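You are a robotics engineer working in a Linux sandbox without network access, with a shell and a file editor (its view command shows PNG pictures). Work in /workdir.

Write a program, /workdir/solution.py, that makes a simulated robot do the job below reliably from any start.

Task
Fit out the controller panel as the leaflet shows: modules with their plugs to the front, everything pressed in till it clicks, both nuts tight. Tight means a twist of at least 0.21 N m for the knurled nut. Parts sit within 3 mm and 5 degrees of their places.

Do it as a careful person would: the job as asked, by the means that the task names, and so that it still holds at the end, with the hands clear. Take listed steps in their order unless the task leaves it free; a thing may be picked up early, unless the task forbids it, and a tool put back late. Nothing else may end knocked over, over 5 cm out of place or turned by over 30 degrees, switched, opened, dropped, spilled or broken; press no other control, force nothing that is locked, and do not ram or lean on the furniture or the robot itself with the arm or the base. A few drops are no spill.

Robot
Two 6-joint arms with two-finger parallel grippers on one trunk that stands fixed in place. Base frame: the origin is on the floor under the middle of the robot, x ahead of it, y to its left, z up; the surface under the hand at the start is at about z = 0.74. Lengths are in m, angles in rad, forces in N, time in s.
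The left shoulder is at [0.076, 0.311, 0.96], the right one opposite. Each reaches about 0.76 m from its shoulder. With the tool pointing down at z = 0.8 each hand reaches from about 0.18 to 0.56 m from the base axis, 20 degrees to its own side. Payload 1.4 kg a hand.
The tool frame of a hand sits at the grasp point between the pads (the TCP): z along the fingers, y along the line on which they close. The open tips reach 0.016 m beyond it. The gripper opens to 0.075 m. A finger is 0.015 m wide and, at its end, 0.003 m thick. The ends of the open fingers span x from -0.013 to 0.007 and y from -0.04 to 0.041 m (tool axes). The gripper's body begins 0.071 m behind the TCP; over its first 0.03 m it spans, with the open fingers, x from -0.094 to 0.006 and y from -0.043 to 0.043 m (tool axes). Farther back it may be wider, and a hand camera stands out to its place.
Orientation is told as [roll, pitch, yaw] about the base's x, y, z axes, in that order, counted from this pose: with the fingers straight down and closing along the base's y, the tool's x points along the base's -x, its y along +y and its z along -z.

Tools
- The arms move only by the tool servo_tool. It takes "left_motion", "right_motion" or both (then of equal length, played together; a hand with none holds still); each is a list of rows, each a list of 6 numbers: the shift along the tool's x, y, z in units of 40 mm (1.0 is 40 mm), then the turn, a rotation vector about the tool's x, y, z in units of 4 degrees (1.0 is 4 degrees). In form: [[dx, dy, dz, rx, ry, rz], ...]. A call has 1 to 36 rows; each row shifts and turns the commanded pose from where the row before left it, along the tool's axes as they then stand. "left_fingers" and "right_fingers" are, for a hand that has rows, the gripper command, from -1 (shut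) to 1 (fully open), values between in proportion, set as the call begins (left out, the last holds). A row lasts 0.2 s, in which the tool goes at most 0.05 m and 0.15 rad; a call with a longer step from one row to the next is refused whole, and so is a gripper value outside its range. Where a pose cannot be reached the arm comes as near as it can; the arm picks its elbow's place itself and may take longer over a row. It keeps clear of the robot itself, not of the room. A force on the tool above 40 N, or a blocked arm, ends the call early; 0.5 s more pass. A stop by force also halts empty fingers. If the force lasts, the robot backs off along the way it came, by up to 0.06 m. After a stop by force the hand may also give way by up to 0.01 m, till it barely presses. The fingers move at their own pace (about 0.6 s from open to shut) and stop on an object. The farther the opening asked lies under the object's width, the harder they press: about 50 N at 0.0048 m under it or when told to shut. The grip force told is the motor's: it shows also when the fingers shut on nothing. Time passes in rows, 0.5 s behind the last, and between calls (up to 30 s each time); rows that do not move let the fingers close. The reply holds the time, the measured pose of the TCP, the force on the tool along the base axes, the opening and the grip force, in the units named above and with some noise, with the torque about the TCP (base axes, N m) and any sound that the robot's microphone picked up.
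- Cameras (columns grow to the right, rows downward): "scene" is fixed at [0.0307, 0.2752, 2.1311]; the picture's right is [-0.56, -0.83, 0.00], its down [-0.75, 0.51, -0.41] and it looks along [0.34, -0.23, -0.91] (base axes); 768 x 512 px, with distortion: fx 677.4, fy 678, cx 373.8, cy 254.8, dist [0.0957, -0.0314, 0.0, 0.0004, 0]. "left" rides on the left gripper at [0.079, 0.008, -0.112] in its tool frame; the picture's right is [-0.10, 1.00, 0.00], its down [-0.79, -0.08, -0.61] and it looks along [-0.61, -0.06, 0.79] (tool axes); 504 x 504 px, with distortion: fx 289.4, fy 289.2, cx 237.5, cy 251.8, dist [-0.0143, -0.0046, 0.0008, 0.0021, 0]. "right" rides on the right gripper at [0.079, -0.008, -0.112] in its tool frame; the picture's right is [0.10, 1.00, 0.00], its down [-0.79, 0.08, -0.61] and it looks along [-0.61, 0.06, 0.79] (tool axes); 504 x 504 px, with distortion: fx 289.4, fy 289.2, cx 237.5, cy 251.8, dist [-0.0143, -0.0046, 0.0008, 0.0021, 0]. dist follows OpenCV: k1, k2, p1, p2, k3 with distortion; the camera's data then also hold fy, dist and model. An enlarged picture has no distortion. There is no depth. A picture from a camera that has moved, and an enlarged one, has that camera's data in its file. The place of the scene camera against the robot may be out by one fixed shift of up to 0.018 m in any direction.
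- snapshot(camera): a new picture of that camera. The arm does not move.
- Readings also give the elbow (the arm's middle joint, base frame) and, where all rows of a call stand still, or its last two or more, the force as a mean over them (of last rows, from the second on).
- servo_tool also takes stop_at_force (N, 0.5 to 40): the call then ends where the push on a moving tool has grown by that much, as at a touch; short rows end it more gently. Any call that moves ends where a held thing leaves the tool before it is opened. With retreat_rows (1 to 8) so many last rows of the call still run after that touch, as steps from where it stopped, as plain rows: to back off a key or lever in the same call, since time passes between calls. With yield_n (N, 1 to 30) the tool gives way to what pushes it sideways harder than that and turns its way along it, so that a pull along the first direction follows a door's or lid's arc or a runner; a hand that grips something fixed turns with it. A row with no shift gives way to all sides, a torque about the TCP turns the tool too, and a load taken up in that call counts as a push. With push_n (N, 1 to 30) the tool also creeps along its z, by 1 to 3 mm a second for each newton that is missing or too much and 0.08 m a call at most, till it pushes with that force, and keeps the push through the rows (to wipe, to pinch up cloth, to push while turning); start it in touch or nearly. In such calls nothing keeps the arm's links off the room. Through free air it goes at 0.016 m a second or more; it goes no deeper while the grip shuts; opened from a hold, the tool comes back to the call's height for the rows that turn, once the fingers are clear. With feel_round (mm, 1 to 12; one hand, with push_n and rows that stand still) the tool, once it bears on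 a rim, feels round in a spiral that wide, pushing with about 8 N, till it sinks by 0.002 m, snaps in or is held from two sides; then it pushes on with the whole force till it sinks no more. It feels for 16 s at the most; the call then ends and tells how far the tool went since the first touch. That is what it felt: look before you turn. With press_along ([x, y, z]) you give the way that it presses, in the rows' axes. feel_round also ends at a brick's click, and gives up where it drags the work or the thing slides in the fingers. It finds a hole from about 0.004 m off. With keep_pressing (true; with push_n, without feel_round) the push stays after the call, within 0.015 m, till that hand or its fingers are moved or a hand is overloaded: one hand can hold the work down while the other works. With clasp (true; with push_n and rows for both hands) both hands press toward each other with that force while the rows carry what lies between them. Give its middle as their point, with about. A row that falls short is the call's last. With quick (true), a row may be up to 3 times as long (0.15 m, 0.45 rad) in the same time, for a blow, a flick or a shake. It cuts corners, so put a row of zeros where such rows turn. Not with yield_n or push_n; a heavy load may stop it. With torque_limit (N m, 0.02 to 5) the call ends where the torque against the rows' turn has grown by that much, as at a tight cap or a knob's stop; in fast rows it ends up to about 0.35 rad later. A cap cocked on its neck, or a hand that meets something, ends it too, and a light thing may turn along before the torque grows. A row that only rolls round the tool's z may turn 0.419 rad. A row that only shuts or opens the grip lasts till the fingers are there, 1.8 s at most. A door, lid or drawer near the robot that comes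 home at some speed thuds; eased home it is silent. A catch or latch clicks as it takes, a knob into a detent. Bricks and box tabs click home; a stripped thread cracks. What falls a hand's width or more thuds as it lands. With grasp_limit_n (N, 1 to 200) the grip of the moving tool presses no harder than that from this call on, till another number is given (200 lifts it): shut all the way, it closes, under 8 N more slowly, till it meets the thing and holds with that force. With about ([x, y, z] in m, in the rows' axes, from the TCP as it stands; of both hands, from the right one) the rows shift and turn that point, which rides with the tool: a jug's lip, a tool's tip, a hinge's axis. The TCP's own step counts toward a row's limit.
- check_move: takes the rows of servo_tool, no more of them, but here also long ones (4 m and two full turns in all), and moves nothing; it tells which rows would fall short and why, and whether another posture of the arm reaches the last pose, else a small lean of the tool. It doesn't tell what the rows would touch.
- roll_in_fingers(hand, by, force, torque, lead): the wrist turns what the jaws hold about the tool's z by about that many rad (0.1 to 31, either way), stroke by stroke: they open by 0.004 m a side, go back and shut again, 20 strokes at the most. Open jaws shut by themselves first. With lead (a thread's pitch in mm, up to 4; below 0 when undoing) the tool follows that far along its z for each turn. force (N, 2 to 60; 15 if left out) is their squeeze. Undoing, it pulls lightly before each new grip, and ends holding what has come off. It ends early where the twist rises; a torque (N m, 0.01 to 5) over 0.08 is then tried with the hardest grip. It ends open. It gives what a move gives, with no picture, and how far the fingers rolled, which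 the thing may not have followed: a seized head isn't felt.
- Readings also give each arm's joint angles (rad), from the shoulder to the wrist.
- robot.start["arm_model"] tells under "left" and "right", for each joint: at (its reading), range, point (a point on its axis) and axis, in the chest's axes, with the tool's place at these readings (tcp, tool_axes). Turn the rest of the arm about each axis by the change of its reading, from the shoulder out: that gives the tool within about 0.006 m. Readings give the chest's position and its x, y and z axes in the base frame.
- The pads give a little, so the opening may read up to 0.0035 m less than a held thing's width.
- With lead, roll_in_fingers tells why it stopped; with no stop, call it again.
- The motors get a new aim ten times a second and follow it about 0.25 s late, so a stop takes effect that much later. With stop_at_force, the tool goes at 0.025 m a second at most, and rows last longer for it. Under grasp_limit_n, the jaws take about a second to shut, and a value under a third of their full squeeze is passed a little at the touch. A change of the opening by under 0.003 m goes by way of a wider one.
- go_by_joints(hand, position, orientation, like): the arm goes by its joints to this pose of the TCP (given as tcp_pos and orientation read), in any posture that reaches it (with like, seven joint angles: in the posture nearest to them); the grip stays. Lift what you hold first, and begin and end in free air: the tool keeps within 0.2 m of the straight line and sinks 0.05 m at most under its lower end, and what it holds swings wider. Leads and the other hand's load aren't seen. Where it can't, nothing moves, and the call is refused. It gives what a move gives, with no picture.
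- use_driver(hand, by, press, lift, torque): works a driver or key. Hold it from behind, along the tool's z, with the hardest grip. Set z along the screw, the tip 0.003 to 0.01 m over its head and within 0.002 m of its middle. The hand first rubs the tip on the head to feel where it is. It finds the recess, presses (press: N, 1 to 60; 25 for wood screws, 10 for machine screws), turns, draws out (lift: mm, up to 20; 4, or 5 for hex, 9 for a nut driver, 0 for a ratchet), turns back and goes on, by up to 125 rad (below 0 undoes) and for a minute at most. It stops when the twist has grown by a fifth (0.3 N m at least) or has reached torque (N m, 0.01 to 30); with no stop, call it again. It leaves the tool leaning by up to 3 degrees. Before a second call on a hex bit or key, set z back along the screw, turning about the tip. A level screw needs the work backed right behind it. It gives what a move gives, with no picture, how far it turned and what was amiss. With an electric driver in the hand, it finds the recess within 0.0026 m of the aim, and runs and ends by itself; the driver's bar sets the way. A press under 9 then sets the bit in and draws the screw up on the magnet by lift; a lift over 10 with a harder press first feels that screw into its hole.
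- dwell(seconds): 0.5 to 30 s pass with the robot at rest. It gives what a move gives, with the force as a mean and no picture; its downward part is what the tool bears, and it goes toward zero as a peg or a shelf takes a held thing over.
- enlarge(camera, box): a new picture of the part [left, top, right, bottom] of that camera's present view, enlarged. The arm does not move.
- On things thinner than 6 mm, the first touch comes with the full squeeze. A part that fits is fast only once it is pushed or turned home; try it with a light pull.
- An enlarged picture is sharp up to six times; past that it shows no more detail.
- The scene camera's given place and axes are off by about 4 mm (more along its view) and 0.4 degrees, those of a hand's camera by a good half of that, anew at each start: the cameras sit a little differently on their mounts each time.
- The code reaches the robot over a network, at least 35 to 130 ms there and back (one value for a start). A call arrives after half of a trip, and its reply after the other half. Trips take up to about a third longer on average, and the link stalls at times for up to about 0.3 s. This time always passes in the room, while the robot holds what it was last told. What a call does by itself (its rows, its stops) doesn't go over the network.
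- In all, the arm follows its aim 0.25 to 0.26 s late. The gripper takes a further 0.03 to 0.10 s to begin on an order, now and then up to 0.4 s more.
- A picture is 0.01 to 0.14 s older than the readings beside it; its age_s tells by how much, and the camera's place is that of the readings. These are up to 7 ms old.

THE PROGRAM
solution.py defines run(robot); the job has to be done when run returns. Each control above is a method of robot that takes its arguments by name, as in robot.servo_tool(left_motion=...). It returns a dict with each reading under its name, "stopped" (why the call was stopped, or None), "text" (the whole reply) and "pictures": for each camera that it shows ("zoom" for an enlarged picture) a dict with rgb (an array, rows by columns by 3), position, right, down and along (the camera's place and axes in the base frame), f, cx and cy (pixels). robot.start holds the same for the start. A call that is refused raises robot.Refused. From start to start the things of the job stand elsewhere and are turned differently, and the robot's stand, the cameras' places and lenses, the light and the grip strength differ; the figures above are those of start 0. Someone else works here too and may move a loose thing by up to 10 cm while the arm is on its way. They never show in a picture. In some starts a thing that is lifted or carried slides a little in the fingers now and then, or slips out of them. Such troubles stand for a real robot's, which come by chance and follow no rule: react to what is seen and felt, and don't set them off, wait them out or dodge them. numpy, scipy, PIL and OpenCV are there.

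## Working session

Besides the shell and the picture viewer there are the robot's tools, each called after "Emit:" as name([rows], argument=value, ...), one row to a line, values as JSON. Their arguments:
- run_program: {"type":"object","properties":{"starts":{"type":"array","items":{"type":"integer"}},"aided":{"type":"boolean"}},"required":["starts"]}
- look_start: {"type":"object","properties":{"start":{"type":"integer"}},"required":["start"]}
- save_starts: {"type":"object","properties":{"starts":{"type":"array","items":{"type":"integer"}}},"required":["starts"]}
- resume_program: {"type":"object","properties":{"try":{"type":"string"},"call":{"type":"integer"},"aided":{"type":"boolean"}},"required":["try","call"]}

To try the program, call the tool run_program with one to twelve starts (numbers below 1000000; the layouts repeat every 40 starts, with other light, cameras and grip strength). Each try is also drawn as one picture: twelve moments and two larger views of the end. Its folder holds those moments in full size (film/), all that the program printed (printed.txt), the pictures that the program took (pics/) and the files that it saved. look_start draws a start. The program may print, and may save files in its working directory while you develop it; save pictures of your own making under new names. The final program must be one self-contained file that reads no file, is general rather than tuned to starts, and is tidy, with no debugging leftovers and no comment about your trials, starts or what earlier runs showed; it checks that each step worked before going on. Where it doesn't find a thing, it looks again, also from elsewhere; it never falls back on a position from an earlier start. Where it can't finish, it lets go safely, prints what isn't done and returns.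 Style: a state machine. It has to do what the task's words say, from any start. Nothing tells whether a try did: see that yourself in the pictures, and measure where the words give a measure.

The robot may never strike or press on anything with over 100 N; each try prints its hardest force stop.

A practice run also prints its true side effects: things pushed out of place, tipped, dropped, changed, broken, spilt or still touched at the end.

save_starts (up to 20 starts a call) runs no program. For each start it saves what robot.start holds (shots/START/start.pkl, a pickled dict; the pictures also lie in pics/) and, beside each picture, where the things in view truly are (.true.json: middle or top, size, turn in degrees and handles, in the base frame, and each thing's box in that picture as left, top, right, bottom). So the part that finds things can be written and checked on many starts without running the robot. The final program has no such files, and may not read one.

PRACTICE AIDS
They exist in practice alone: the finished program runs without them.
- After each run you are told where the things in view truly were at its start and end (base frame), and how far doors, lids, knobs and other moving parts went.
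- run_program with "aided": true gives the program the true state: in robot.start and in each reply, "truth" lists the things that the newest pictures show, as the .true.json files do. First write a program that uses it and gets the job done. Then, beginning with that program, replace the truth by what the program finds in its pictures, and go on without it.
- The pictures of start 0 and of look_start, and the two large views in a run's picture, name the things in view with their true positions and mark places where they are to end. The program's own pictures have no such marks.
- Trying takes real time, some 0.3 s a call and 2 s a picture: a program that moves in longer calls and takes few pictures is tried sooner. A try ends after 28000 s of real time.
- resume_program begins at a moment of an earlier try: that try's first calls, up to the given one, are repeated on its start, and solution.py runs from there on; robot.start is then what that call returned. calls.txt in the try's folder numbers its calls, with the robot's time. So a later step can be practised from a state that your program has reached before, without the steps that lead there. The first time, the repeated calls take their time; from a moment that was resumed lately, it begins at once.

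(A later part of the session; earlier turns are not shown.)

Emit:
run_program(starts=[177,56,173,174,89,161,86,125,43,99,172,96])

```text
start 177: the program ran to its end; ended at 2831 s after 1350 calls; force stops 0; side effects: none; picture: runs/027_start177/film.png
truly, at the start (base frame, m): hold-down bar middle [0.692, -0.277, 0.749], turned -101.0 degrees; power module middle [0.574, 0.262, 0.772], turned -84.0 degrees; processor module middle [0.658, 0.337, 0.772], turned -91.0 degrees; safety module middle [0.668, 0.404, 0.772], turned -114.0 degrees; input module middle [0.654, 0.287, 0.772], turned -97.0 degrees; output module middle [0.546, 0.331, 0.772], turned -79.0 degrees; terminal plug middle [0.48, 0.363, 0.754], turned -90.0 degrees; terminal plug middle [0.48, 0.287, 0.754], turned -90.0 degrees; terminal plug middle [0.48, 0.401, 0.754], turned -90.0 degrees; terminal plug middle [0.48, 0.325, 0.754], turned -90.0 degrees; terminal plug middle [0.48, 0.249, 0.754], turned -90.0 degrees; plug-in relay middle [0.426, -0.102, 0.76], turned -68.0 degrees; plug-in relay middle [0.481, -0.234, 0.76], turned -66.0 degrees; plug-in relay middle [0.449, -0.172, 0.76], turned -53.0 degrees; plug-in relay middle [0.353, -0.233, 0.76], turned -49.0 degrees; blade fuse middle [0.565, -0.225, 0.759], turned -90.0 degrees
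truly, at the end (base frame, m): hold-down bar middle [0.692, -0.277, 0.749], turned -101.0 degrees; power module middle [0.617, 0.092, 0.779], turned -90.0 degrees; processor module middle [0.617, 0.061, 0.779], turned -90.0 degrees; safety module middle [0.617, 0.031, 0.78], turned -90.0 degrees; input module middle [0.617, 0.0, 0.78], turned -90.0 degrees; output module middle [0.617, -0.033, 0.78], turned -90.0 degrees; terminal plug middle [0.605, 0.061, 0.816], turned -90.0 degrees; terminal plug middle [0.606, 0.092, 0.816], turned -90.0 degrees; terminal plug middle [0.48, 0.401, 0.754], turned -90.0 degrees; terminal plug middle [0.48, 0.325, 0.754], turned -90.0 degrees; terminal plug middle [0.48, 0.249, 0.754], turned -90.0 degrees; plug-in relay middle [0.426, -0.102, 0.76], turned -68.0 degrees; plug-in relay middle [0.481, -0.234, 0.76], turned -66.0 degrees; plug-in relay middle [0.449, -0.172, 0.76], turned -53.0 degrees; plug-in relay middle [0.353, -0.233, 0.76], turned -49.0 degrees; blade fuse middle [0.565, -0.225, 0.759], turned -90.0 degrees
gave up on grey plug
dev time limit

start 56: the program ran to its end; ended at 2742 s after 1085 calls; force stops 0; side effects: none; picture: runs/027_start56/film.png
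truly, at the start (base frame, m): hold-down bar middle [0.664, -0.238, 0.754], turned -85.0 degrees; power module middle [0.565, 0.251, 0.772], turned -104.0 degrees; processor module middle [0.76, 0.216, 0.772], turned -106.0 degrees; safety module middle [0.637, 0.376, 0.772], turned -99.0 degrees; input module middle [0.673, 0.298, 0.772], turned -76.0 degrees; output module middle [0.555, 0.31, 0.772], turned -99.0 degrees; terminal plug middle [0.48, 0.363, 0.754], turned -90.0 degrees; terminal plug middle [0.48, 0.287, 0.754], turned -90.0 degrees; terminal plug middle [0.48, 0.401, 0.754], turned -90.0 degrees; terminal plug middle [0.48, 0.325, 0.754], turned -90.0 degrees; terminal plug middle [0.48, 0.249, 0.754], turned -90.0 degrees; plug-in relay middle [0.42, -0.178, 0.76], turned -97.0 degrees; plug-in relay middle [0.458, -0.224, 0.76], turned -123.0 degrees; plug-in relay middle [0.578, -0.331, 0.76], turned -101.0 degrees; plug-in relay middle [0.428, -0.346, 0.76], turned -70.0 degrees; blade fuse middle [0.565, -0.225, 0.759], turned -90.0 degrees
truly, at the end (base frame, m): hold-down bar middle [0.664, -0.238, 0.754], turned -85.0 degrees; power module middle [0.617, 0.061, 0.779], turned -90.0 degrees; processor module middle [0.76, 0.216, 0.772], turned -106.0 degrees; safety module middle [0.637, 0.376, 0.772], turned -98.0 degrees; input module middle [0.673, 0.298, 0.772], turned -76.0 degrees; output module middle [0.555, 0.31, 0.772], turned -99.0 degrees; terminal plug middle [0.48, 0.363, 0.754], turned -90.0 degrees; terminal plug middle [0.48, 0.287, 0.754], turned -90.0 degrees; terminal plug middle [0.48, 0.401, 0.754], turned -90.0 degrees; terminal plug middle [0.48, 0.325, 0.754], turned -90.0 degrees; terminal plug middle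 [0.48, 0.249, 0.754], turned -90.0 degrees; plug-in relay middle [0.42, -0.178, 0.76], turned -97.0 degrees; plug-in relay middle [0.458, -0.224, 0.76], turned -123.0 degrees; plug-in relay middle [0.578, -0.331, 0.76], turned -101.0 degrees; plug-in relay middle [0.428, -0.346, 0.76], turned -70.0 degrees; blade fuse middle [0.565, -0.225, 0.759], turned -90.0 degrees
gave up on grey module
gave up on white module
dev time limit

start 173: the program ran to its end; ended at 2605 s after 1344 calls; force stops 0; side effects: none; picture: runs/027_start173/film.png
truly, at the start (base frame, m): hold-down bar middle [0.667, -0.271, 0.754], turned -87.0 degrees; power module middle [0.564, 0.254, 0.772], turned -110.0 degrees; processor module middle [0.668, 0.356, 0.772], turned -76.0 degrees; safety module middle [0.571, 0.382, 0.772], turned -120.0 degrees; input module middle [0.69, 0.268, 0.772], turned -104.0 degrees; output module middle [0.569, 0.317, 0.772], turned -93.0 degrees; terminal plug middle [0.48, 0.363, 0.754], turned -90.0 degrees; terminal plug middle [0.48, 0.287, 0.754], turned -90.0 degrees; terminal plug middle [0.48, 0.401, 0.754], turned -90.0 degrees; terminal plug middle [0.48, 0.325, 0.754], turned -90.0 degrees; terminal plug middle [0.48, 0.249, 0.754], turned -90.0 degrees; plug-in relay middle [0.5, -0.176, 0.76], turned -60.0 degrees; plug-in relay middle [0.491, -0.223, 0.76], turned -104.0 degrees; plug-in relay middle [0.427, -0.269, 0.76], turned -99.0 degrees; plug-in relay middle [0.525, -0.314, 0.76], turned -50.0 degrees; blade fuse middle [0.565, -0.225, 0.759], turned -90.0 degrees
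truly, at the end (base frame, m): hold-down bar middle [0.526, 0.081, 0.798], turned -90.0 degrees; power module middle [0.617, 0.092, 0.779], turned -90.0 degrees; processor module middle [0.617, 0.061, 0.779], turned -90.0 degrees; safety module middle [0.617, 0.03, 0.779], turned -90.0 degrees; input module middle [0.616, -0.001, 0.779], turned -91.0 degrees; output module middle [0.617, -0.032, 0.779], turned -90.0 degrees; terminal plug middle [0.605, 0.092, 0.816], turned -90.0 degrees; terminal plug middle [0.605, 0.062, 0.816], turned -90.0 degrees; terminal plug middle [0.604, 0.031, 0.816], turned -90.0 degrees; terminal plug middle [0.603, -0.001, 0.816], turned -91.0 degrees; terminal plug middle [0.604, -0.032, 0.816], turned -89.0 degrees; plug-in relay middle [0.527, 0.036, 0.774], turned 90.0 degrees; plug-in relay middle [0.527, 0.066, 0.774], turned -90.0 degrees; plug-in relay middle [0.527, 0.126, 0.775], turned -90.0 degrees; plug-in relay middle [0.527, 0.095, 0.774], turned 90.0 degrees; blade fuse middle [0.527, -0.042, 0.767], turned -90.0 degrees
gave up on red fuse
A nut stands a twist that reads 0.62 N m.
A nut stands a twist that reads 0.57 N m.
The panel is fitted out.

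start 174: the program ran to its end; ended at 2703 s after 1052 calls; force stops 0; side effects: wc power is still touched; picture: runs/027_start174/film.png
truly, at the start (base frame, m): hold-down bar middle [0.667, -0.253, 0.754], turned -94.0 degrees; power module middle [0.549, 0.262, 0.772], turned -103.0 degrees; processor module middle [0.777, 0.315, 0.772], turned -70.0 degrees; safety module middle [0.651, 0.356, 0.772], turned -60.0 degrees; input module middle [0.753, 0.228, 0.772], turned -85.0 degrees; output module middle [0.664, 0.238, 0.772], turned -73.0 degrees; terminal plug middle [0.48, 0.363, 0.754], turned -90.0 degrees; terminal plug middle [0.48, 0.287, 0.754], turned -90.0 degrees; terminal plug middle [0.48, 0.401, 0.754], turned -90.0 degrees; terminal plug middle [0.48, 0.325, 0.754], turned -90.0 degrees; terminal plug middle [0.48, 0.249, 0.754], turned -90.0 degrees; plug-in relay middle [0.402, -0.072, 0.76], turned -98.0 degrees; plug-in relay middle [0.382, -0.164, 0.76], turned -126.0 degrees; plug-in relay middle [0.436, -0.316, 0.76], turned -114.0 degrees; plug-in relay middle [0.491, -0.363, 0.76], turned -85.0 degrees; blade fuse middle [0.565, -0.225, 0.759], turned -90.0 degrees
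truly, at the end (base frame, m): hold-down bar middle [0.667, -0.253, 0.754], turned -94.0 degrees; power module middle [0.615, 0.058, 0.8], turned -90.0 degrees; processor module middle [0.777, 0.315, 0.772], turned -70.0 degrees; safety module middle [0.651, 0.356, 0.772], turned -60.0 degrees; input module middle [0.753, 0.228, 0.772], turned -85.0 degrees; output module middle [0.664, 0.238, 0.772], turned -73.0 degrees; terminal plug middle [0.48, 0.363, 0.754], turned -90.0 degrees; terminal plug middle [0.48, 0.287, 0.754], turned -90.0 degrees; terminal plug middle [0.48, 0.401, 0.754], turned -90.0 degrees; terminal plug middle [0.48, 0.325, 0.754], turned -90.0 degrees; terminal plug middle [0.48, 0.249, 0.754], turned -90.0 degrees; plug-in relay middle [0.402, -0.072, 0.76], turned -98.0 degrees; plug-in relay middle [0.382, -0.164, 0.76], turned -126.0 degrees; plug-in relay middle [0.436, -0.316, 0.76], turned -114.0 degrees; plug-in relay middle [0.491, -0.363, 0.76], turned -85.0 degrees; blade fuse middle [0.565, -0.225, 0.759], turned -90.0 degrees
gave up on grey module
pick: the part slipped out of the fingers
dev time limit

start 89: the program ran to its end; ended at 2224 s after 938 calls; force stops 0; side effects: none; picture: runs/027_start89/film.png
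truly, at the start (base frame, m): hold-down bar middle [0.663, -0.273, 0.754], turned -94.0 degrees; power module middle [0.581, 0.237, 0.772], turned -83.0 degrees; processor module middle [0.784, 0.317, 0.772], turned -116.0 degrees; safety module middle [0.644, 0.416, 0.772], turned -47.0 degrees; input module middle [0.745, 0.241, 0.772], turned -117.0 degrees; output module middle [0.561, 0.343, 0.772], turned -101.0 degrees; terminal plug middle [0.48, 0.363, 0.754], turned -90.0 degrees; terminal plug middle [0.48, 0.287, 0.754], turned -90.0 degrees; terminal plug middle [0.48, 0.401, 0.754], turned -90.0 degrees; terminal plug middle [0.48, 0.325, 0.754], turned -90.0 degrees; terminal plug middle [0.48, 0.249, 0.754], turned -90.0 degrees; plug-in relay middle [0.436, -0.117, 0.76], turned -108.0 degrees; plug-in relay middle [0.507, -0.221, 0.76], turned -70.0 degrees; plug-in relay middle [0.441, -0.302, 0.76], turned -83.0 degrees; plug-in relay middle [0.589, -0.386, 0.76], turned -113.0 degrees; blade fuse middle [0.565, -0.225, 0.759], turned -90.0 degrees
truly, at the end (base frame, m): hold-down bar middle [0.526, 0.081, 0.798], turned -90.0 degrees; power module middle [0.617, 0.092, 0.779], turned -90.0 degrees; processor module middle [0.784, 0.317, 0.772], turned -116.0 degrees; safety module middle [0.617, 0.03, 0.779], turned -90.0 degrees; input module middle [0.617, -0.001, 0.779], turned -91.0 degrees; output module middle [0.617, -0.032, 0.779], turned -91.0 degrees; terminal plug middle [0.604, 0.092, 0.816], turned -90.0 degrees; terminal plug middle [0.48, 0.287, 0.754], turned -90.0 degrees; terminal plug middle [0.605, 0.03, 0.816], turned 89.0 degrees; terminal plug middle [0.604, -0.001, 0.816], turned -91.0 degrees; terminal plug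 middle [0.605, -0.032, 0.816], turned -88.0 degrees; plug-in relay middle [0.527, 0.126, 0.774], turned -90.0 degrees; plug-in relay middle [0.527, 0.096, 0.774], turned 90.0 degrees; plug-in relay middle [0.527, 0.036, 0.775], turned 90.0 degrees; plug-in relay middle [0.527, 0.066, 0.774], turned -91.0 degrees; blade fuse middle [0.527, -0.042, 0.767], turned -90.0 degrees
gave up on white module
screw: stopped in row 22 (left hand): the held thing left the tool; the commanded pose is now the measured one
A nut stands a twist that reads 0.60 N m.
A nut stands a twist that reads 0.66 N m.
The panel is fitted out.

start 161: the program ran to its end; ended at 1520 s after 862 calls; force stops 0; side effects: none; picture: runs/027_start161/film.png
truly, at the start (base frame, m): hold-down bar middle [0.671, -0.246, 0.751], turned -128.0 degrees; power module middle [0.563, 0.234, 0.772], turned -113.0 degrees; processor module middle [0.645, 0.38, 0.772], turned -77.0 degrees; safety module middle [0.564, 0.386, 0.772], turned -81.0 degrees; input module middle [0.665, 0.291, 0.772], turned -71.0 degrees; output module middle [0.672, 0.228, 0.772], turned -113.0 degrees; terminal plug middle [0.48, 0.363, 0.754], turned -90.0 degrees; terminal plug middle [0.48, 0.287, 0.754], turned -90.0 degrees; terminal plug middle [0.48, 0.401, 0.754], turned -90.0 degrees; terminal plug middle [0.48, 0.325, 0.754], turned -90.0 degrees; terminal plug middle [0.48, 0.249, 0.754], turned -90.0 degrees; plug-in relay middle [0.458, -0.147, 0.76], turned -67.0 degrees; plug-in relay middle [0.361, -0.141, 0.76], turned -77.0 degrees; plug-in relay middle [0.43, -0.321, 0.76], turned -114.0 degrees; plug-in relay middle [0.508, -0.332, 0.76], turned -48.0 degrees; blade fuse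 middle [0.565, -0.225, 0.759], turned -90.0 degrees
truly, at the end (base frame, m): hold-down bar middle [0.526, 0.082, 0.798], turned -90.0 degrees; power module middle [0.617, 0.092, 0.779], turned -90.0 degrees; processor module middle [0.617, 0.062, 0.779], turned -90.0 degrees; safety module middle [0.617, 0.03, 0.78], turned -90.0 degrees; input module middle [0.617, -0.001, 0.78], turned -91.0 degrees; output module middle [0.617, -0.032, 0.779], turned -90.0 degrees; terminal plug middle [0.605, 0.093, 0.816], turned -91.0 degrees; terminal plug middle [0.605, 0.063, 0.817], turned -89.0 degrees; terminal plug middle [0.604, 0.031, 0.817], turned -91.0 degrees; terminal plug middle [0.604, -0.001, 0.817], turned -92.0 degrees; terminal plug middle [0.604, -0.033, 0.817], turned -90.0 degrees; plug-in relay middle [0.527, 0.126, 0.774], turned -90.0 degrees; plug-in relay middle [0.527, 0.096, 0.774], turned -90.0 degrees; plug-in relay middle [0.527, 0.036, 0.774], turned -90.0 degrees; plug-in relay middle [0.527, 0.066, 0.775], turned 90.0 degrees; blade fuse middle [0.527, -0.042, 0.767], turned -90.0 degrees
hover: the part slipped out of the fingers
screw: stopped in row 8 (left hand): the held thing left the tool; the commanded pose is now the measured one
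A nut stands a twist that reads 0.57 N m.
screw: out of reach
screw: out of reach
screw: out of reach
screw: out of reach
screw: out of reach
screw: out of reach
A nut stands a twist that reads 0.60 N m.
The panel is fitted out.

start 86: the program ran to its end; ended at 1311 s after 730 calls; force stops 0; side effects: none; picture: runs/027_start86/film.png
truly, at the start (base frame, m): hold-down bar middle [0.643, -0.232, 0.754], turned -91.0 degrees; power module middle [0.559, 0.252, 0.772], turned -83.0 degrees; processor module middle [0.68, 0.372, 0.772], turned -87.0 degrees; safety module middle [0.574, 0.392, 0.772], turned -82.0 degrees; input module middle [0.687, 0.291, 0.772], turned -82.0 degrees; output module middle [0.586, 0.326, 0.772], turned -79.0 degrees; terminal plug middle [0.48, 0.363, 0.754], turned -90.0 degrees; terminal plug middle [0.48, 0.287, 0.754], turned -90.0 degrees; terminal plug middle [0.48, 0.401, 0.754], turned -90.0 degrees; terminal plug middle [0.48, 0.325, 0.754], turned -90.0 degrees; terminal plug middle [0.48, 0.249, 0.754], turned -90.0 degrees; plug-in relay middle [0.367, -0.109, 0.76], turned -88.0 degrees; plug-in relay middle [0.517, -0.166, 0.76], turned -79.0 degrees; plug-in relay middle [0.479, -0.241, 0.76], turned -89.0 degrees; plug-in relay middle [0.473, -0.347, 0.76], turned -92.0 degrees; blade fuse middle [0.565, -0.225, 0.759], turned -90.0 degrees
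truly, at the end (base frame, m): hold-down bar middle [0.526, 0.08, 0.798], turned -90.0 degrees; power module middle [0.617, 0.092, 0.779], turned -90.0 degrees; processor module middle [0.617, 0.061, 0.779], turned -90.0 degrees; safety module middle [0.617, 0.03, 0.779], turned -90.0 degrees; input module middle [0.617, -0.001, 0.779], turned -90.0 degrees; output module middle [0.617, -0.033, 0.779], turned -90.0 degrees; terminal plug middle [0.605, 0.093, 0.816], turned -91.0 degrees; terminal plug middle [0.605, 0.062, 0.816], turned -90.0 degrees; terminal plug middle [0.605, 0.031, 0.816], turned -90.0 degrees; terminal plug middle [0.605, -0.001, 0.816], turned -91.0 degrees; terminal plug middle [0.605, -0.033, 0.816], turned -89.0 degrees; plug-in relay middle [0.527, 0.126, 0.775], turned -91.0 degrees; plug-in relay middle [0.527, 0.096, 0.775], turned -91.0 degrees; plug-in relay middle [0.527, 0.036, 0.775], turned -90.0 degrees; plug-in relay middle [0.527, 0.066, 0.774], turned 90.0 degrees; blade fuse middle [0.527, -0.042, 0.767], turned -90.0 degrees
screw: stopped in row 7 (left hand): the held thing left the tool; the commanded pose is now the measured one
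A nut stands a twist that reads 0.56 N m.
A nut stands a twist that reads 0.59 N m.
The panel is fitted out.

start 125: the program ran to its end; ended at 1463 s after 756 calls; force stops 0; side effects: none; picture: runs/027_start125/film.png
truly, at the start (base frame, m): hold-down bar middle [0.667, -0.256, 0.754], turned -87.0 degrees; power module middle [0.557, 0.247, 0.772], turned -106.0 degrees; processor module middle [0.659, 0.318, 0.772], turned -86.0 degrees; safety module middle [0.579, 0.42, 0.772], turned -51.0 degrees; input module middle [0.648, 0.234, 0.772], turned -93.0 degrees; output module middle [0.563, 0.309, 0.772], turned -99.0 degrees; terminal plug middle [0.48, 0.363, 0.754], turned -90.0 degrees; terminal plug middle [0.48, 0.287, 0.754], turned -90.0 degrees; terminal plug middle [0.48, 0.401, 0.754], turned -90.0 degrees; terminal plug middle [0.48, 0.325, 0.754], turned -90.0 degrees; terminal plug middle [0.48, 0.249, 0.754], turned -90.0 degrees; plug-in relay middle [0.455, -0.176, 0.76], turned -74.0 degrees; plug-in relay middle [0.418, -0.13, 0.76], turned -104.0 degrees; plug-in relay middle [0.44, -0.264, 0.76], turned -86.0 degrees; plug-in relay middle [0.393, -0.215, 0.76], turned -89.0 degrees; knurled nut middle [0.567, -0.349, 0.747], turned -93.0 degrees
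truly, at the end (base frame, m): hold-down bar middle [0.526, 0.081, 0.798], turned -90.0 degrees; power module middle [0.617, 0.092, 0.779], turned -90.0 degrees; processor module middle [0.617, 0.061, 0.779], turned -90.0 degrees; safety module middle [0.617, 0.03, 0.779], turned -90.0 degrees; input module middle [0.617, -0.001, 0.779], turned -90.0 degrees; output module middle [0.617, -0.033, 0.779], turned -90.0 degrees; terminal plug middle [0.605, 0.092, 0.816], turned -91.0 degrees; terminal plug middle [0.605, 0.061, 0.816], turned -91.0 degrees; terminal plug middle [0.605, 0.03, 0.816], turned -90.0 degrees; terminal plug middle [0.605, -0.001, 0.816], turned -90.0 degrees; terminal plug middle [0.605, -0.033, 0.816], turned -89.0 degrees; plug-in relay middle [0.527, 0.125, 0.774], turned -90.0 degrees; plug-in relay middle [0.527, 0.096, 0.775], turned -89.0 degrees; plug-in relay middle [0.527, 0.036, 0.775], turned -90.0 degrees; plug-in relay middle [0.527, 0.066, 0.774], turned -90.0 degrees; blade fuse middle [0.527, -0.042, 0.767], turned -90.0 degrees
screw: stopped in row 16 (left hand): the held thing left the tool; the commanded pose is now the measured one
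A nut stands a twist that reads 0.56 N m.
A nut stands a twist that reads 0.64 N m.
The panel is fitted out.

start 43: the program ran to its end; ended at 2702 s after 1393 calls; force stops 0; side effects: wc power plug is still touched; picture: runs/027_start43/film.png
truly, at the start (base frame, m): hold-down bar middle [0.678, -0.272, 0.754], turned -79.0 degrees; power module middle [0.587, 0.26, 0.772], turned -81.0 degrees; processor module middle [0.763, 0.285, 0.772], turned -108.0 degrees; safety module middle [0.645, 0.348, 0.772], turned -90.0 degrees; input module middle [0.679, 0.294, 0.772], turned -73.0 degrees; output module middle [0.558, 0.344, 0.772], turned -89.0 degrees; terminal plug middle [0.48, 0.363, 0.754], turned -90.0 degrees; terminal plug middle [0.48, 0.287, 0.754], turned -90.0 degrees; terminal plug middle [0.48, 0.401, 0.754], turned -90.0 degrees; terminal plug middle [0.48, 0.325, 0.754], turned -90.0 degrees; terminal plug middle [0.48, 0.249, 0.754], turned -90.0 degrees; plug-in relay middle [0.447, -0.119, 0.76], turned -132.0 degrees; plug-in relay middle [0.414, -0.23, 0.76], turned -100.0 degrees; plug-in relay middle [0.493, -0.257, 0.76], turned -119.0 degrees; plug-in relay middle [0.491, -0.367, 0.76], turned -49.0 degrees; blade fuse middle [0.565, -0.225, 0.759], turned -90.0 degrees
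truly, at the end (base frame, m): hold-down bar middle [0.678, -0.272, 0.754], turned -79.0 degrees; power module middle [0.617, 0.092, 0.779], turned -90.0 degrees; processor module middle [0.617, 0.061, 0.779], turned -90.0 degrees; safety module middle [0.617, 0.03, 0.779], turned -90.0 degrees; input module middle [0.617, 0.0, 0.78], turned -90.0 degrees; output module middle [0.616, -0.033, 0.781], turned -90.0 degrees; terminal plug middle [0.602, 0.061, 0.841], turned -89.0 degrees; terminal plug middle [0.605, 0.091, 0.816], turned 90.0 degrees; terminal plug middle [0.48, 0.401, 0.754], turned -90.0 degrees; terminal plug middle [0.48, 0.325, 0.754], turned -90.0 degrees; terminal plug middle [0.48, 0.249, 0.754], turned -90.0 degrees; plug-in relay middle [0.447, -0.119, 0.76], turned -132.0 degrees; plug-in relay middle [0.491, -0.367, 0.76], turned -49.0 degrees; knurled nut middle [0.566, -0.359, 0.747], turned -93.0 degrees; knurled nut middle [0.62, -0.384, 0.747], turned -97.0 degrees; leaflet middle [0.851, -0.089, 0.873], turned -86.0 degrees
gave up on grey plug
dev time limit

start 99: the program ran to its end; ended at 2602 s after 1233 calls; force stops 0; side effects: none; picture: runs/027_start99/film.png
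truly, at the start (base frame, m): hold-down bar middle [0.708, -0.222, 0.744], turned -94.0 degrees; power module middle [0.551, 0.241, 0.772], turned -89.0 degrees; processor module middle [0.653, 0.38, 0.772], turned -97.0 degrees; safety module middle [0.694, 0.311, 0.772], turned -72.0 degrees; input module middle [0.657, 0.248, 0.772], turned -68.0 degrees; output module middle [0.592, 0.32, 0.772], turned -92.0 degrees; terminal plug middle [0.48, 0.363, 0.754], turned -90.0 degrees; terminal plug middle [0.48, 0.287, 0.754], turned -90.0 degrees; terminal plug middle [0.48, 0.401, 0.754], turned -90.0 degrees; terminal plug middle [0.48, 0.325, 0.754], turned -90.0 degrees; terminal plug middle [0.48, 0.249, 0.754], turned -90.0 degrees; plug-in relay middle [0.353, -0.053, 0.76], turned -97.0 degrees; plug-in relay middle [0.465, -0.209, 0.76], turned -131.0 degrees; plug-in relay middle [0.408, -0.284, 0.76], turned -109.0 degrees; plug-in relay middle [0.396, -0.332, 0.76], turned -84.0 degrees; blade fuse middle [0.565, -0.225, 0.759], turned -90.0 degrees
truly, at the end (base frame, m): hold-down bar middle [0.527, 0.081, 0.798], turned 89.0 degrees; power module middle [0.617, 0.092, 0.779], turned -90.0 degrees; processor module middle [0.617, 0.061, 0.779], turned -90.0 degrees; safety module middle [0.617, 0.03, 0.779], turned -90.0 degrees; input module middle [0.617, -0.001, 0.78], turned -90.0 degrees; output module middle [0.617, -0.032, 0.779], turned -90.0 degrees; terminal plug middle [0.605, 0.092, 0.816], turned -90.0 degrees; terminal plug middle [0.605, 0.061, 0.816], turned -91.0 degrees; terminal plug middle [0.605, 0.031, 0.816], turned -90.0 degrees; terminal plug middle [0.603, 0.0, 0.817], turned -89.0 degrees; terminal plug middle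 [0.605, -0.032, 0.816], turned -90.0 degrees; plug-in relay middle [0.527, 0.126, 0.775], turned -91.0 degrees; plug-in relay middle [0.527, 0.096, 0.775], turned -90.0 degrees; plug-in relay middle [0.527, 0.036, 0.775], turned -90.0 degrees; plug-in relay middle [0.527, 0.066, 0.775], turned -91.0 degrees; blade fuse middle [0.527, -0.042, 0.767], turned -90.0 degrees
pick: stopped in row 2 (right hand): the arm was blocked (hand on something outside); the commanded pose is now the measured one
pick: stopped in row 2 (right hand): the arm was blocked (hand on something outside); the commanded pose is now the measured one
screw: stopped in row 15 (left hand): the held thing left the tool; the commanded pose is now the measured one
A nut stands a twist that reads 0.63 N m.
screw: stopped in row 17 (left hand): the held thing left the tool; the commanded pose is now the measured one
screw: stopped in row 18 (left hand): the held thing left the tool; the commanded pose is now the measured one
A nut stands a twist that reads 0.76 N m.
The panel is fitted out.

start 172: the program ran to its end; ended at 2761 s after 1071 calls; force stops 1, the hardest at 40 N; side effects: none; picture: runs/027_start172/film.png
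truly, at the start (base frame, m): hold-down bar middle [0.67, -0.152, 0.751], turned -111.0 degrees; processor module middle [0.731, 0.318, 0.772], turned -107.0 degrees; safety module middle [0.637, 0.38, 0.772], turned -94.0 degrees; input module middle [0.703, 0.252, 0.772], turned -84.0 degrees; output module middle [0.626, 0.22, 0.772], turned -92.0 degrees; terminal plug middle [0.48, 0.363, 0.754], turned -90.0 degrees; terminal plug middle [0.48, 0.287, 0.754], turned -90.0 degrees; terminal plug middle [0.48, 0.401, 0.754], turned -90.0 degrees; terminal plug middle [0.48, 0.325, 0.754], turned -90.0 degrees; terminal plug middle [0.48, 0.249, 0.754], turned -90.0 degrees; plug-in relay middle [0.437, -0.136, 0.76], turned -130.0 degrees; plug-in relay middle [0.499, -0.224, 0.76], turned -79.0 degrees; plug-in relay middle [0.373, -0.238, 0.76], turned -102.0 degrees; plug-in relay middle [0.492, -0.361, 0.76], turned -83.0 degrees; blade fuse middle [0.565, -0.225, 0.759], turned -90.0 degrees; blade fuse middle [0.565, -0.263, 0.759], turned -90.0 degrees
truly, at the end (base frame, m): hold-down bar middle [0.67, -0.152, 0.751], turned -111.0 degrees; power module middle [0.671, 0.046, 0.766], turned -180.0 degrees; processor module middle [0.731, 0.318, 0.772], turned -107.0 degrees; safety module middle [0.637, 0.38, 0.772], turned -94.0 degrees; input module middle [0.703, 0.252, 0.772], turned -84.0 degrees; output module middle [0.626, 0.22, 0.772], turned -92.0 degrees; terminal plug middle [0.48, 0.363, 0.754], turned -90.0 degrees; terminal plug middle [0.48, 0.287, 0.754], turned -90.0 degrees; terminal plug middle [0.48, 0.401, 0.754], turned -90.0 degrees; terminal plug middle [0.48, 0.325, 0.754], turned -90.0 degrees; terminal plug middle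 [0.48, 0.249, 0.754], turned -90.0 degrees; plug-in relay middle [0.437, -0.136, 0.76], turned -130.0 degrees; plug-in relay middle [0.499, -0.224, 0.76], turned -79.0 degrees; plug-in relay middle [0.373, -0.238, 0.76], turned -102.0 degrees; plug-in relay middle [0.492, -0.361, 0.76], turned -83.0 degrees; blade fuse middle [0.565, -0.225, 0.759], turned -90.0 degrees
gave up on grey module
push: stopped in row 5 (right hand): the force on the tool passed its limit at 40 N (the readings are from after the stop); the commanded pose is now the measured one
hover: the part slipped out of the fingers
dev time limit

start 96: the program ran to its end; ended at 2708 s after 1291 calls; force stops 1, the hardest at 40 N; side effects: wc relay3 is still touched; picture: runs/027_start96/film.png
truly, at the start (base frame, m): hold-down bar middle [0.664, -0.238, 0.754], turned -85.0 degrees; power module middle [0.565, 0.251, 0.772], turned -104.0 degrees; processor module middle [0.76, 0.216, 0.772], turned -106.0 degrees; safety module middle [0.637, 0.376, 0.772], turned -99.0 degrees; input module middle [0.673, 0.298, 0.772], turned -76.0 degrees; output module middle [0.555, 0.31, 0.772], turned -99.0 degrees; terminal plug middle [0.48, 0.363, 0.754], turned -90.0 degrees; terminal plug middle [0.48, 0.287, 0.754], turned -90.0 degrees; terminal plug middle [0.48, 0.401, 0.754], turned -90.0 degrees; terminal plug middle [0.48, 0.325, 0.754], turned -90.0 degrees; terminal plug middle [0.48, 0.249, 0.754], turned -90.0 degrees; plug-in relay middle [0.42, -0.178, 0.76], turned -97.0 degrees; plug-in relay middle [0.458, -0.224, 0.76], turned -123.0 degrees; plug-in relay middle [0.578, -0.331, 0.76], turned -101.0 degrees; blade fuse middle [0.565, -0.225,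 0.759], turned -90.0 degrees; blade fuse middle [0.565, -0.263, 0.759], turned -90.0 degrees
truly, at the end (base frame, m): hold-down bar middle [0.664, -0.238, 0.754], turned -85.0 degrees; power module middle [0.617, 0.064, 0.78], turned -90.0 degrees; processor module middle [0.76, 0.216, 0.772], turned -106.0 degrees; safety module middle [0.617, 0.03, 0.779], turned -90.0 degrees; input module middle [0.617, -0.001, 0.779], turned -90.0 degrees; output module middle [0.616, -0.032, 0.779], turned -90.0 degrees; terminal plug middle [0.48, 0.363, 0.754], turned -90.0 degrees; terminal plug middle [0.48, 0.287, 0.754], turned -90.0 degrees; terminal plug middle [0.604, 0.031, 0.816], turned -90.0 degrees; terminal plug middle [0.605, -0.001, 0.816], turned -88.0 degrees; terminal plug middle [0.604, -0.032, 0.816], turned -88.0 degrees; plug-in relay middle [0.527, 0.126, 0.775], turned -90.0 degrees; plug-in relay middle [0.458, -0.224, 0.76], turned -123.0 degrees; plug-in relay middle [0.578, -0.331, 0.76], turned -101.0 degrees; plug-in relay middle [0.527, 0.096, 0.774], turned 91.0 degrees; blade fuse middle [0.565, -0.225, 0.759], turned -90.0 degrees
pick: the arm was held up
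pick: the arm was held up
gave up on grey module
push: stopped in row 3 (left hand): the force on the tool passed its limit at 40 N (the readings are from after the stop); the commanded pose is now the measured one
gave up on white module
dev time limit
```

```bash
cd /workdir && for s in 177 56 173 174 89 96; do echo "=== $s"; grep -m24 "search " runs/027_start$s/log.txt | sed 's/.*search //' | tr '\n' ';' | cut -c1-520; echo; grep -m1 "panel \[" runs/027_start$s/log.txt | tr -d '.' | sed 's/  */ /g' | cut -c1-1000; done
```

```text
=== 177
panel 0.82;white module 0.44;grey module 0.42;yellow module 0.89;blue module 0.49;red module 0.89;plug rack 0.59;fuse rack 0.53;tin bar 0.41;orange relay 0.56;teal relay 0.50;teal relay 0.50;orange relay 0.41;yellow fuse 0.61;green fuse 0.50;red fuse 0.68;white plug 0.96;grey plug 0.67;yellow plug 0.95;blue plug 0.86;red plug 0.63;brass nut 0.45;brass nut 0.45;rest 0.59;

[7 7s] panel [576 41 740 0 0 -0] | plug rack [483 337 740 0 0 -0] | fuse rack [ 565 -212 740 0 0 -180] | rest [ 661 -224 740 0 -0 -0] | grey module None | white module None | yellow module [671 416 740 -0 -0 -25] | blue module None | red module [549 343 740 -0 -0 11] | grey plug [576 235 752 -89 54 89] | white plug [483 299 743 -0 -0 -2] | yellow plug [484 413 743 -0 -0 -1] | blue plug [484 337 743 -0 -0 -1] | red plug None | orange relay [ 465 -127 751 77 -55 -55] | teal relay None | teal relay None | orange relay None | yellow fuse [842 153 740 0 0 139] | green fuse None | red fuse [ 587 -222 744 89 19 19] | tin bar [ 691 -265 745 22 18 78] | brass nut None | brass nut None
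=== 56
panel 0.00;panel 0.29;white module 0.21;grey module 0.21;yellow module 0.21;blue module 0.00;red module 0.87;plug rack 0.57;fuse rack 0.48;tin bar 0.23;orange relay 0.00;teal relay 0.00;teal relay 0.00;orange relay 0.00;yellow fuse 0.70;green fuse 0.00;red fuse 0.69;white plug 0.97;grey plug 0.87;yellow plug 0.86;blue plug 0.85;red plug 0.94;brass nut 0.35;brass nut 0.35;

=== 173
panel 0.61;white module 0.92;grey module 0.49;yellow module 0.95;blue module 0.93;red module 0.39;plug rack 0.58;fuse rack 0.46;tin bar 0.91;orange relay 0.52;teal relay 0.51;teal relay 0.51;orange relay 0.52;yellow fuse 0.78;green fuse 0.69;red fuse 0.88;white plug 0.94;grey plug 0.95;yellow plug 0.93;blue plug 0.91;red plug 0.93;brass nut 0.64;brass nut 0.52;rest 0.55;

[7 7s] panel [578 33 740 0 0 -0] | plug rack [485 327 740 0 -0 -0] | fuse rack [ 568 -222 740 0 -0 0] | rest [ 663 -232 740 0 0 -180] | grey module None | white module [673 359 740 -1 -0 14] | yellow module [577 385 740 -0 -0 -30] | blue module [694 272 740 -0 -0 -15] | red module None | grey plug [486 366 743 -0 -0 0] | white plug [485 290 743 -0 0 0] | yellow plug [486 404 743 -0 -0 0] | blue plug [486 328 743 -0 -0 0] | red plug [485 252 743 -0 -0 0] | orange relay None | teal relay None | teal relay None | orange relay None | yellow fuse [ 580 -302 745 1 -127 -127] | green fuse [ 568 -259 743 -0 0 -2] | red fuse [ 568 -184 743 -0 0 3] | tin bar [ 673 -278 745 -1 -0 92] | brass nut [ 618 -290 740 0 0 -0] | brass nut None
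=== 174
panel 0.68;white module 0.37;grey module 0.38;yellow module 0.45;blue module 0.82;red module 0.82;plug rack 0.45;fuse rack 0.58;tin bar 0.97;orange relay 0.87;teal relay 0.85;teal relay 0.79;orange relay 0.78;yellow fuse 0.90;green fuse 0.93;red fuse 0.88;white plug 0.66;grey plug 0.56;yellow plug 0.61;blue plug 0.25;red plug 0.40;brass nut 0.80;brass nut 0.70;rest 0.82;

[7 8s] panel [586 26 740 0 0 0] | plug rack [573 319 740 -0 0 162] | fuse rack [ 577 -228 740 -0 -0 -0] | rest [ 672 -240 740 0 0 180] | grey module None | white module None | yellow module None | blue module [764 223 740 0 -0 5] | red module [675 232 740 0 -0 17] | grey plug [873 -19 749 88 24 24] | white plug [779 347 749 89 -17 -17] | yellow plug [678 437 749 88 -20 -20] | blue plug None | red plug None | orange relay [ 448 -321 740 -0 -0 156] | teal relay [ 503 -368 740 0 -0 5] | teal relay [ 395 -169 740 0 -0 146] | orange relay [414 -77 740 0 0 -8] | yellow fuse [ 577 -229 743 0 -0 -0] | green fuse [ 578 -267 743 0 -0 -0] | red fuse [ 577 -191 743 0 -0 -0] | tin bar [ 684 -252 745 -1 -1 86] | brass nut [ 560 -356 740 0 0 -0] | brass nut [ 738 -278 740 0 0 0]
=== 89
panel 0.86;white module 0.58;grey module 0.39;yellow module 0.60;blue module 0.78;red module 0.84;plug rack 0.68;fuse rack 0.56;tin bar 0.97;orange relay 0.80;teal relay 0.80;teal relay 0.76;orange relay 0.75;yellow fuse 0.84;green fuse 0.92;red fuse 0.80;white plug 0.75;grey plug 0.62;yellow plug 0.59;blue plug 0.53;red plug 0.73;brass nut 0.83;brass nut 0.81;rest 0.52;

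[7 7s] panel [557 32 740 0 0 0] | plug rack [463 327 740 -0 -0 0] | fuse rack [ 548 -224 740 -0 -0 -0] | rest [ 643 -234 740 -0 -0 -0] | grey module None | white module [564 239 740 0 -0 7] | yellow module [ 659 458 768 104 38 -104] | blue module [727 242 740 0 0 -25] | red module [543 345 740 0 0 -10] | grey plug [463 290 743 0 0 1] | white plug [828 418 749 88 -21 -21] | yellow plug [464 428 750 83 1 1] | blue plug None | red plug [463 251 743 -0 0 -0] | orange relay [ 420 -116 740 0 -0 163] | teal relay [ 491 -219 740 0 -0 19] | teal relay [ 572 -385 740 -0 -0 157] | orange relay [ 425 -301 740 0 -0 7] | yellow fuse [ 548 -223 743 0 0 -0] | green fuse [ 548 -261 743 0 0 -0] | red fuse [ 548 -185 743 0 0 0] | tin bar [ 646 -272 750 -1 -1 86] | brass nut [ 576 -327 740 0 0 -0] | brass nut [ 414 -242 740 0 0 -0]
=== 96
panel 0.92;white module 0.79;grey module 0.44;yellow module 0.82;blue module 0.91;red module 0.85;plug rack 0.63;fuse rack 0.71;tin bar 0.97;orange relay 0.72;teal relay 0.79;teal relay 0.72;orange relay 0.69;yellow fuse 0.94;green fuse 0.94;red fuse 0.93;white plug 0.82;grey plug 0.49;yellow plug 0.94;blue plug 0.88;red plug 0.94;brass nut 0.86;brass nut 0.85;rest 0.53;

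[12 7s] panel [559 40 740 0 0 0] | plug rack [464 335 740 -0 -0 0] | fuse rack [ 551 -217 740 -0 -0 0] | rest [ 646 -225 740 -0 0 180] | grey module None | white module [549 262 740 0 0 -13] | yellow module [620 385 740 -0 0 -8] | blue module [656 307 740 -0 -0 14] | red module [539 320 740 0 0 -8] | grey plug None | white plug [464 297 743 0 0 0] | yellow plug [464 411 743 0 0 0] | blue plug [464 335 743 0 -0 -0] | red plug [464 259 743 0 -0 0] | orange relay [ 406 -169 740 -0 0 -5] | teal relay [ 415 -336 740 -0 -0 20] | teal relay [ 444 -215 740 -0 -0 146] | orange relay [ 564 -320 740 -0 -0 169] | yellow fuse [ 551 -215 743 -0 -0 0] | green fuse [ 551 -253 743 -0 -0 0] | red fuse [ 551 -177 743 -0 -0 -0] | tin bar [ 649 -228 750 -1 -1 96] | brass nut [ 413 -282 740 0 0 -0] | brass nut [ 661 -371 740 0 0 6]
```

```bash
cd /workdir && cat src/c_parts.py | sed -n 1,262p
```

```text
# ---------------------------------------------------------------- the things of the job (mm)

PAINT = {
    "grey": (115, 122, 128), "white": (215, 218, 218), "yellow": (200, 175, 40), "blue": (45, 90, 185),
    "red": (175, 50, 48), "orange": (220, 125, 45), "teal": (40, 150, 158), "green": (60, 155, 72),
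    "black": (46, 47, 50), "socket": (75, 72, 72), "plate": (185, 180, 165), "steel": (155, 158, 155),
    "tin": (156, 158, 155), "brass": (182, 143, 47),
}

# The panel's frame lies in the middle of its plate, on the table, with x pointing away from the robot.
BAYS = [(43.5, 62.0 - 31.0 * i, 16.0) for i in range(5)]
RELAY_SOCKETS = [(-46.6, 96.0 - 30.0 * i, 19.4) for i in range(4)]
FUSE_HOLDERS = [(-46.6, -72.0 - 26.0 * i, 21.4) for i in range(3)]
STUDS = [(-46.6, 128.0), (-46.6, -26.0)]
STUD_SHOULDER = 54.1
STUD_TOP = 79.0
BAR_HOLE = 77.0
MODULE_SOCKET = -12.6


def panel_shape():
    shape = Shape().box((7.4, 79.2), around(0, 83.8), (3, BAYS[0][2]), PAINT["black"])
    shape.box(around(1, 84), around(0, 154), (0, 3), PAINT["plate"], creases=False)
    for x, y, z in BAYS:
        shape.opening(rectangle(around(x, 23.1), around(y, 11.25)), z, PAINT["black"])
    for x, y, z in RELAY_SOCKETS:
        shape.box(around(x, 22.9), around(y, 12.9), (3, z), PAINT["socket"])
        for side in (-1, 1):
            shape.opening(rectangle(around(x, 9.05), around(y + side * 6.5, 1.12)), z, PAINT["socket"])
    for x, y, z in FUSE_HOLDERS:
        shape.box(around(x, 19.8), around(y, 7.9), (3, z), PAINT["black"])
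        for side in (-1, 1):
            shape.opening(rectangle(around(x + side * 7.95, 4.2), around(y, 0.92)), z, PAINT["black"])
    for side in (-1, 1):
        shape.box((21.1, 65.1), sorted((side * 101.0, side * 125.4)), (3, 29.5), PAINT["steel"])
        shape.box((21.1, 65.1), sorted((side * 125.4, side * 137.6)), (3, 29.5), PAINT["blue"])
    for x, y in STUDS:
        shape.prism(polygon(x, y, 7, 6), 3, STUD_SHOULDER, PAINT["steel"])
        shape.prism(polygon(x, y, 4, 16), STUD_SHOULDER, STUD_TOP, PAINT["steel"], smooth=True, creases=False)
    return shape


def module_shape(paint):
    shape = Shape().box(around(0, 28), around(0, 14), (10, 64), paint, radius=1.0)
    shape.box(around(0, 22), around(0, 11), (0, 10), PAINT["black"])
    return shape.opening(rectangle(around(MODULE_SOCKET, 9.6), around(0, 6.25)), 64, paint)


def plug_shape(paint):
    shape = Shape().box(around(0, 12), around(0, 9), (6, 21.8), paint, radius=1.0)
    return shape.box(around(0, 8), around(0, 6), (0, 6), PAINT["black"])


def relay_shape(paint):
    shape = Shape().box(around(0, 14), around(0, 11), (8.6, 40), paint, radius=1.3)
    shape.box(around(0, 14), around(0, 11), (6, 8.6), PAINT["black"])
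    for side in (-1, 1):
        shape.box(around(0, 8), around(side * 6.5, 0.8), (0, 6), None)
    return shape


def fuse_shape(paint):
    shape = Shape().box(around(0, 14.5), around(0, 4.5), (11, 32), paint, radius=1.1)
    for side in (-1, 1):
        shape.box(around(side * 7.9, 3.9), around(0, 0.8), (0, 11), None)
    return shape


def bar_shape(paint):
    shape = Shape().box(around(0, 91), around(0, 11), (0, 8), paint)
    for side in (-1, 1):
        rim = polygon(side * BAR_HOLE, 0, 4.6, 12)
        shape.opening(rim, 8, paint).opening(rim[::-1], 0, paint, -UP)
    return shape


def nut_shape(paint):
    shape = Shape().prism(polygon(0, 0, 12.85, 24), 7, 15.1, paint, smooth=True)
    shape.prism(polygon(0, 0, 13.85, 24), 5.05, 14.2, paint, smooth=True, creases=False)
    shape.prism(polygon(0, 0, 8, 12), 0, 7, paint, smooth=True, creases=False)
    bore = polygon(0, 0, 4.4, 12)
    return shape.opening(bore, 15.1, paint).opening(bore[::-1], 0, paint, -UP)


def rack_shape(length, height):
    shape = Shape().box(around(0, 20), around(0, length / 2), (0, height), PAINT["black"])
    for side in (-1, 1):
        shape.box(around(0, 7), sorted((side * length / 2, side * (length / 2 + 11))), (0, 3), PAINT["black"])
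    return shape


def rest_shape():
    shape = Shape().box(around(0, 6), around(0, 41), (0, 3), PAINT["black"])
    for side in (-1, 1):
        shape.box(around(0, 20), around(side * 45, 4), (0, 10), PAINT["black"])
    return shape


@dataclasses.dataclass(frozen=True)
class Kind:
    """A sort of part. Its frame lies under its middle."""

    name: str
    make: object
    height: float
    foot: float  # how far it reaches into its socket
    touch: float  # how far above its seat it first meets the panel
    catch: float  # how far above its seat it stays till it is pressed or screwed home
    period: float  # the turn after which it looks the same
    depths: tuple  # how far under its top the fingertips may go
    skews: tuple = (0,)  # by how many degrees the fingers may come down askew and turn it as they shut


MODULE = Kind("module", module_shape, 64, 10, 10, 4, 2 * np.pi, (20, 17, 14), (0, -20, 20))
PLUG = Kind("plug", plug_shape, 22, 6, 6, 4, np.pi, (13.5, 11))
RELAY = Kind("relay", relay_shape, 40, 5.6, 6, 4, np.pi, (20, 17, 14, 11))
FUSE = Kind("fuse", fuse_shape, 32, 11, 11, 4, np.pi, (17, 14, 7.5))
BAR = Kind("bar", bar_shape, 8, 0, STUD_TOP - STUD_SHOULDER, 0, np.pi, (13, 10, 6.5), (0, -15, 15, -30, 30, -45, 45))
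NUT = Kind("nut", nut_shape, 15.1, 0, STUD_TOP - STUD_SHOULDER - BAR.height, 7, 0, (13, 8))


@functools.lru_cache(maxsize=None)
def lookalikes(kind):
    """The turns of a part after which its body looks much the same; the first is none at all."""
    body = kind.make(PAINT["grey"]).solids[0][2]
    size, flips = np.ptp(body, axis=0), [np.eye(3)]
    for R in Rotation.create_group("O").as_matrix().round() if kind.foot else ():
        known = any(np.allclose(R @ turn(UP * yaw), flip, atol=0.01) for flip in flips for yaw in (0, kind.period))
        if not known and np.abs(np.log(np.abs(R) @ size / size)).max() < 0.43:
            flips.append(R)
    if kind is BAR:
        flips += [turn([roll * DEG, 0, 0]) for roll in (-30, 30, 90)]
    if kind is NUT:
        flips += [turn([np.pi, 0, 0])]
    return [frame(body.mean(0) - R @ body.mean(0), R) for R in flips]


class Thing:
    """Something on the table, with its pose and the doubt about that pose as far as they are known."""

    def __init__(self, name, shape, loose=False):
        self.name, self.shape, self.loose = name, shape, loose
        self.pose = self.doubt = None

    def lies(self, pose, doubt=None):
        self.pose, self.doubt = pose, doubt
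        return self


class Part(Thing):
    """A part to be fitted, with its seat in the panel's frame."""

    def __init__(self, kind, colour, panel, x, y, rim, yaw=0.0):
        super().__init__(f"{colour} {kind.name}", kind.make(PAINT[colour]), True)
        self.kind, self.colour, self.panel = kind, colour, panel
        self.seat = shift(x, y, rim - kind.foot) @ yawed(yaw)
        self.clicked = False

    def lies(self, pose, doubt=None):
        """Notes where it is. The bar is the same either side up.
        A nut on its rim has its x axis upward, and one on its head has it toward the robot."""
        if self.kind is BAR and pose is not None and pose[2, 2] < 0:
            pose = pose @ shift(z=BAR.height) @ frame(R=TOOL_DOWN)
        if self.kind is NUT and pose is not None and pose[2, 2] < 0.7:
            x, y, _ = pose[2, :3] if pose[2, 2] > -0.7 else -pose[0, :3]
            pose = pose @ yawed(np.arctan2(y, x))
        return super().lies(pose, doubt)

    @property
    def goal(self):
        return self.panel.pose @ self.seat

    @property
    def middle(self):
        return apply(self.pose, self.shape.solids[0][2].mean(0))

    @property
    def footing(self):
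        """Its pose as it would be if it lay level, unless it leans on something. The bar keeps only its slope."""
        righting = turn_between(self.pose[:3, :3] @ upward_axis(self.pose), UP)
        level = nudged(self.pose, np.r_[0, 0, 0, righting], self.middle)
        low, level_low = (apply(pose, self.shape.corners)[:, 2].min() for pose in (self.pose, level))
        if self.kind is not BAR:
            leans = np.linalg.norm(righting) > 8 * DEG
            return raised(self.pose, max(TABLE_Z - low, 0)) if leans else raised(level, max(low, TABLE_Z) - level_low)
        if level_low < TABLE_Z + 4.5 * MM:
            return raised(level, TABLE_Z - level_low)
        along = self.pose[:3, 0]
        return nudged(self.pose, np.r_[0, 0, 0, along * (along @ righting)], self.middle)

    @property
    def on_table(self):
        return apply(self.footing, self.shape.solids[0][2])[:, 2].min() < TABLE_Z + 4.5 * MM

    @property
    def started(self):
        """Whether it stands in its socket or on its stud, be it home or not."""
        off = self.off_seat(self.pose)
        return (np.abs(off[:2]).max() < 4 * MM and off[2] < 0.93 * self.kind.touch * MM
                and np.linalg.norm(off[3:]) < 12 * DEG)

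    def nearest_seat(self, pose):
        """The seat, turned as near to a pose as the part's symmetry lets it be."""
        yaw = yaw_of(inv(self.goal) @ pose)
        return self.goal @ yawed(yaw - (wrapped(yaw, self.kind.period) if self.kind.period else 0))

    def off_seat(self, pose):
        return gap(self.nearest_seat(pose), pose)


def parts_list(panel):
    """The parts in the leaflet's order."""
    colours = ("grey", "white", "yellow", "blue", "red")
    modules = [Part(MODULE, colour, panel, *bay) for colour, bay in zip(colours, BAYS)]
    plugs = [Part(PLUG, colour, panel, x + MODULE_SOCKET, y, z - MODULE.foot + MODULE.height)
             for colour, (x, y, z) in zip(colours, BAYS)]
    relays = [Part(RELAY, colour, panel, *socket)
              for colour, socket in zip(("orange", "teal", "teal", "orange"), RELAY_SOCKETS)]
    fuses = [Part(FUSE, colour, panel, *holder) for colour, holder in zip(("yellow", "green", "red"), FUSE_HOLDERS)]
    bar = Part(BAR, "tin", panel, *np.mean(STUDS, 0), STUD_SHOULDER, np.pi / 2)
    nuts = [Part(NUT, "brass", panel, *stud, STUD_SHOULDER + BAR.height) for stud in STUDS]
    return modules + plugs + relays + fuses + [bar] + nuts


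# ---------------------------------------------------------------- the gripper (mm, in the tool's frame)

FINGER_TIP = np.array([7.0, 0.0, 16.0])
PAD = np.array([(x, 0, z) for x in np.arange(-23, 7.1, 1.5) for z in np.arange(-14, 16.1, 1.5)
                if x > max(-15 + 0.91 * (z - 3.7), -15 + 0.6 * (z - 3.7))])


@functools.lru_cache(maxsize=None)
def gripper_shape(opening, camera=True, berth=0):
    """The gripper at an opening in whole millimetres, with or without its camera, which may be given a berth."""
    shape = Shape()
    knee = [(7.2, 0, -11.3), (7.2, 7.5, -11.3), (-24, 0, -11.3), (-24, 7.5, -11.3)]
    tip = [(7, 0, 16), (7, 2.9, 16), (-3.8, 0, 16), (-3.8, 2.9, 16), (-15, 0, 3.7), (-15, 5, 3.7)]
    root = [(7.2, 0, -66), (7.2, 26, -66), (7.2, 26, -55), (-42, 0, -40), (-75, 0, -66), (-75, 26, -66)]
    for side, piece in itertools.product((-1, 1), (tip + knee, knee + root)):
        shape.hull([(x, side * (y + opening / 2), z) for x, y, z in piece])
    shape.box((-94, 8), around(0, 45), (-101, -64), None)
    shape.box((-80, -8), around(0, 36), (-190, -101), None)
    if not camera:
        return shape
    shape.box((-8, 70), around(0, 12), (-135, -105), None)
    cube = np.array(list(itertools.product(around(0, 14 + berth), around(0, 22 + berth), around(-12, 14 + berth))))
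    return shape.hull(cube @ turn([0, -37.6 * DEG, 0]).T + (79, 0, -112))


def finger_edges(opening):
    """Those edges of the two fingers that the hand's camera sees."""
    shape = Shape()
    outline = np.array([(-41.6, 0, -40), (-14.9, 0, 3.7), (-3.75, 0, 15.8), (7, 0, 16), (7, 2.84, 16),
                        (7.2, 7.5, -11.3), (7.2, 25.7, -55)]) * MM
    for side in (-1, 1):
        line = (outline + (0, opening / 2, 0)) * (1, side, 1)
        for i, ends in enumerate(zip(line, line[1:])):
            face = (0, -side, 0) if i < 3 else (1, 0, 0)
            shape.edge(*ends[::-side], face, face, PAINT["black"], 0, True)
    return shape
```

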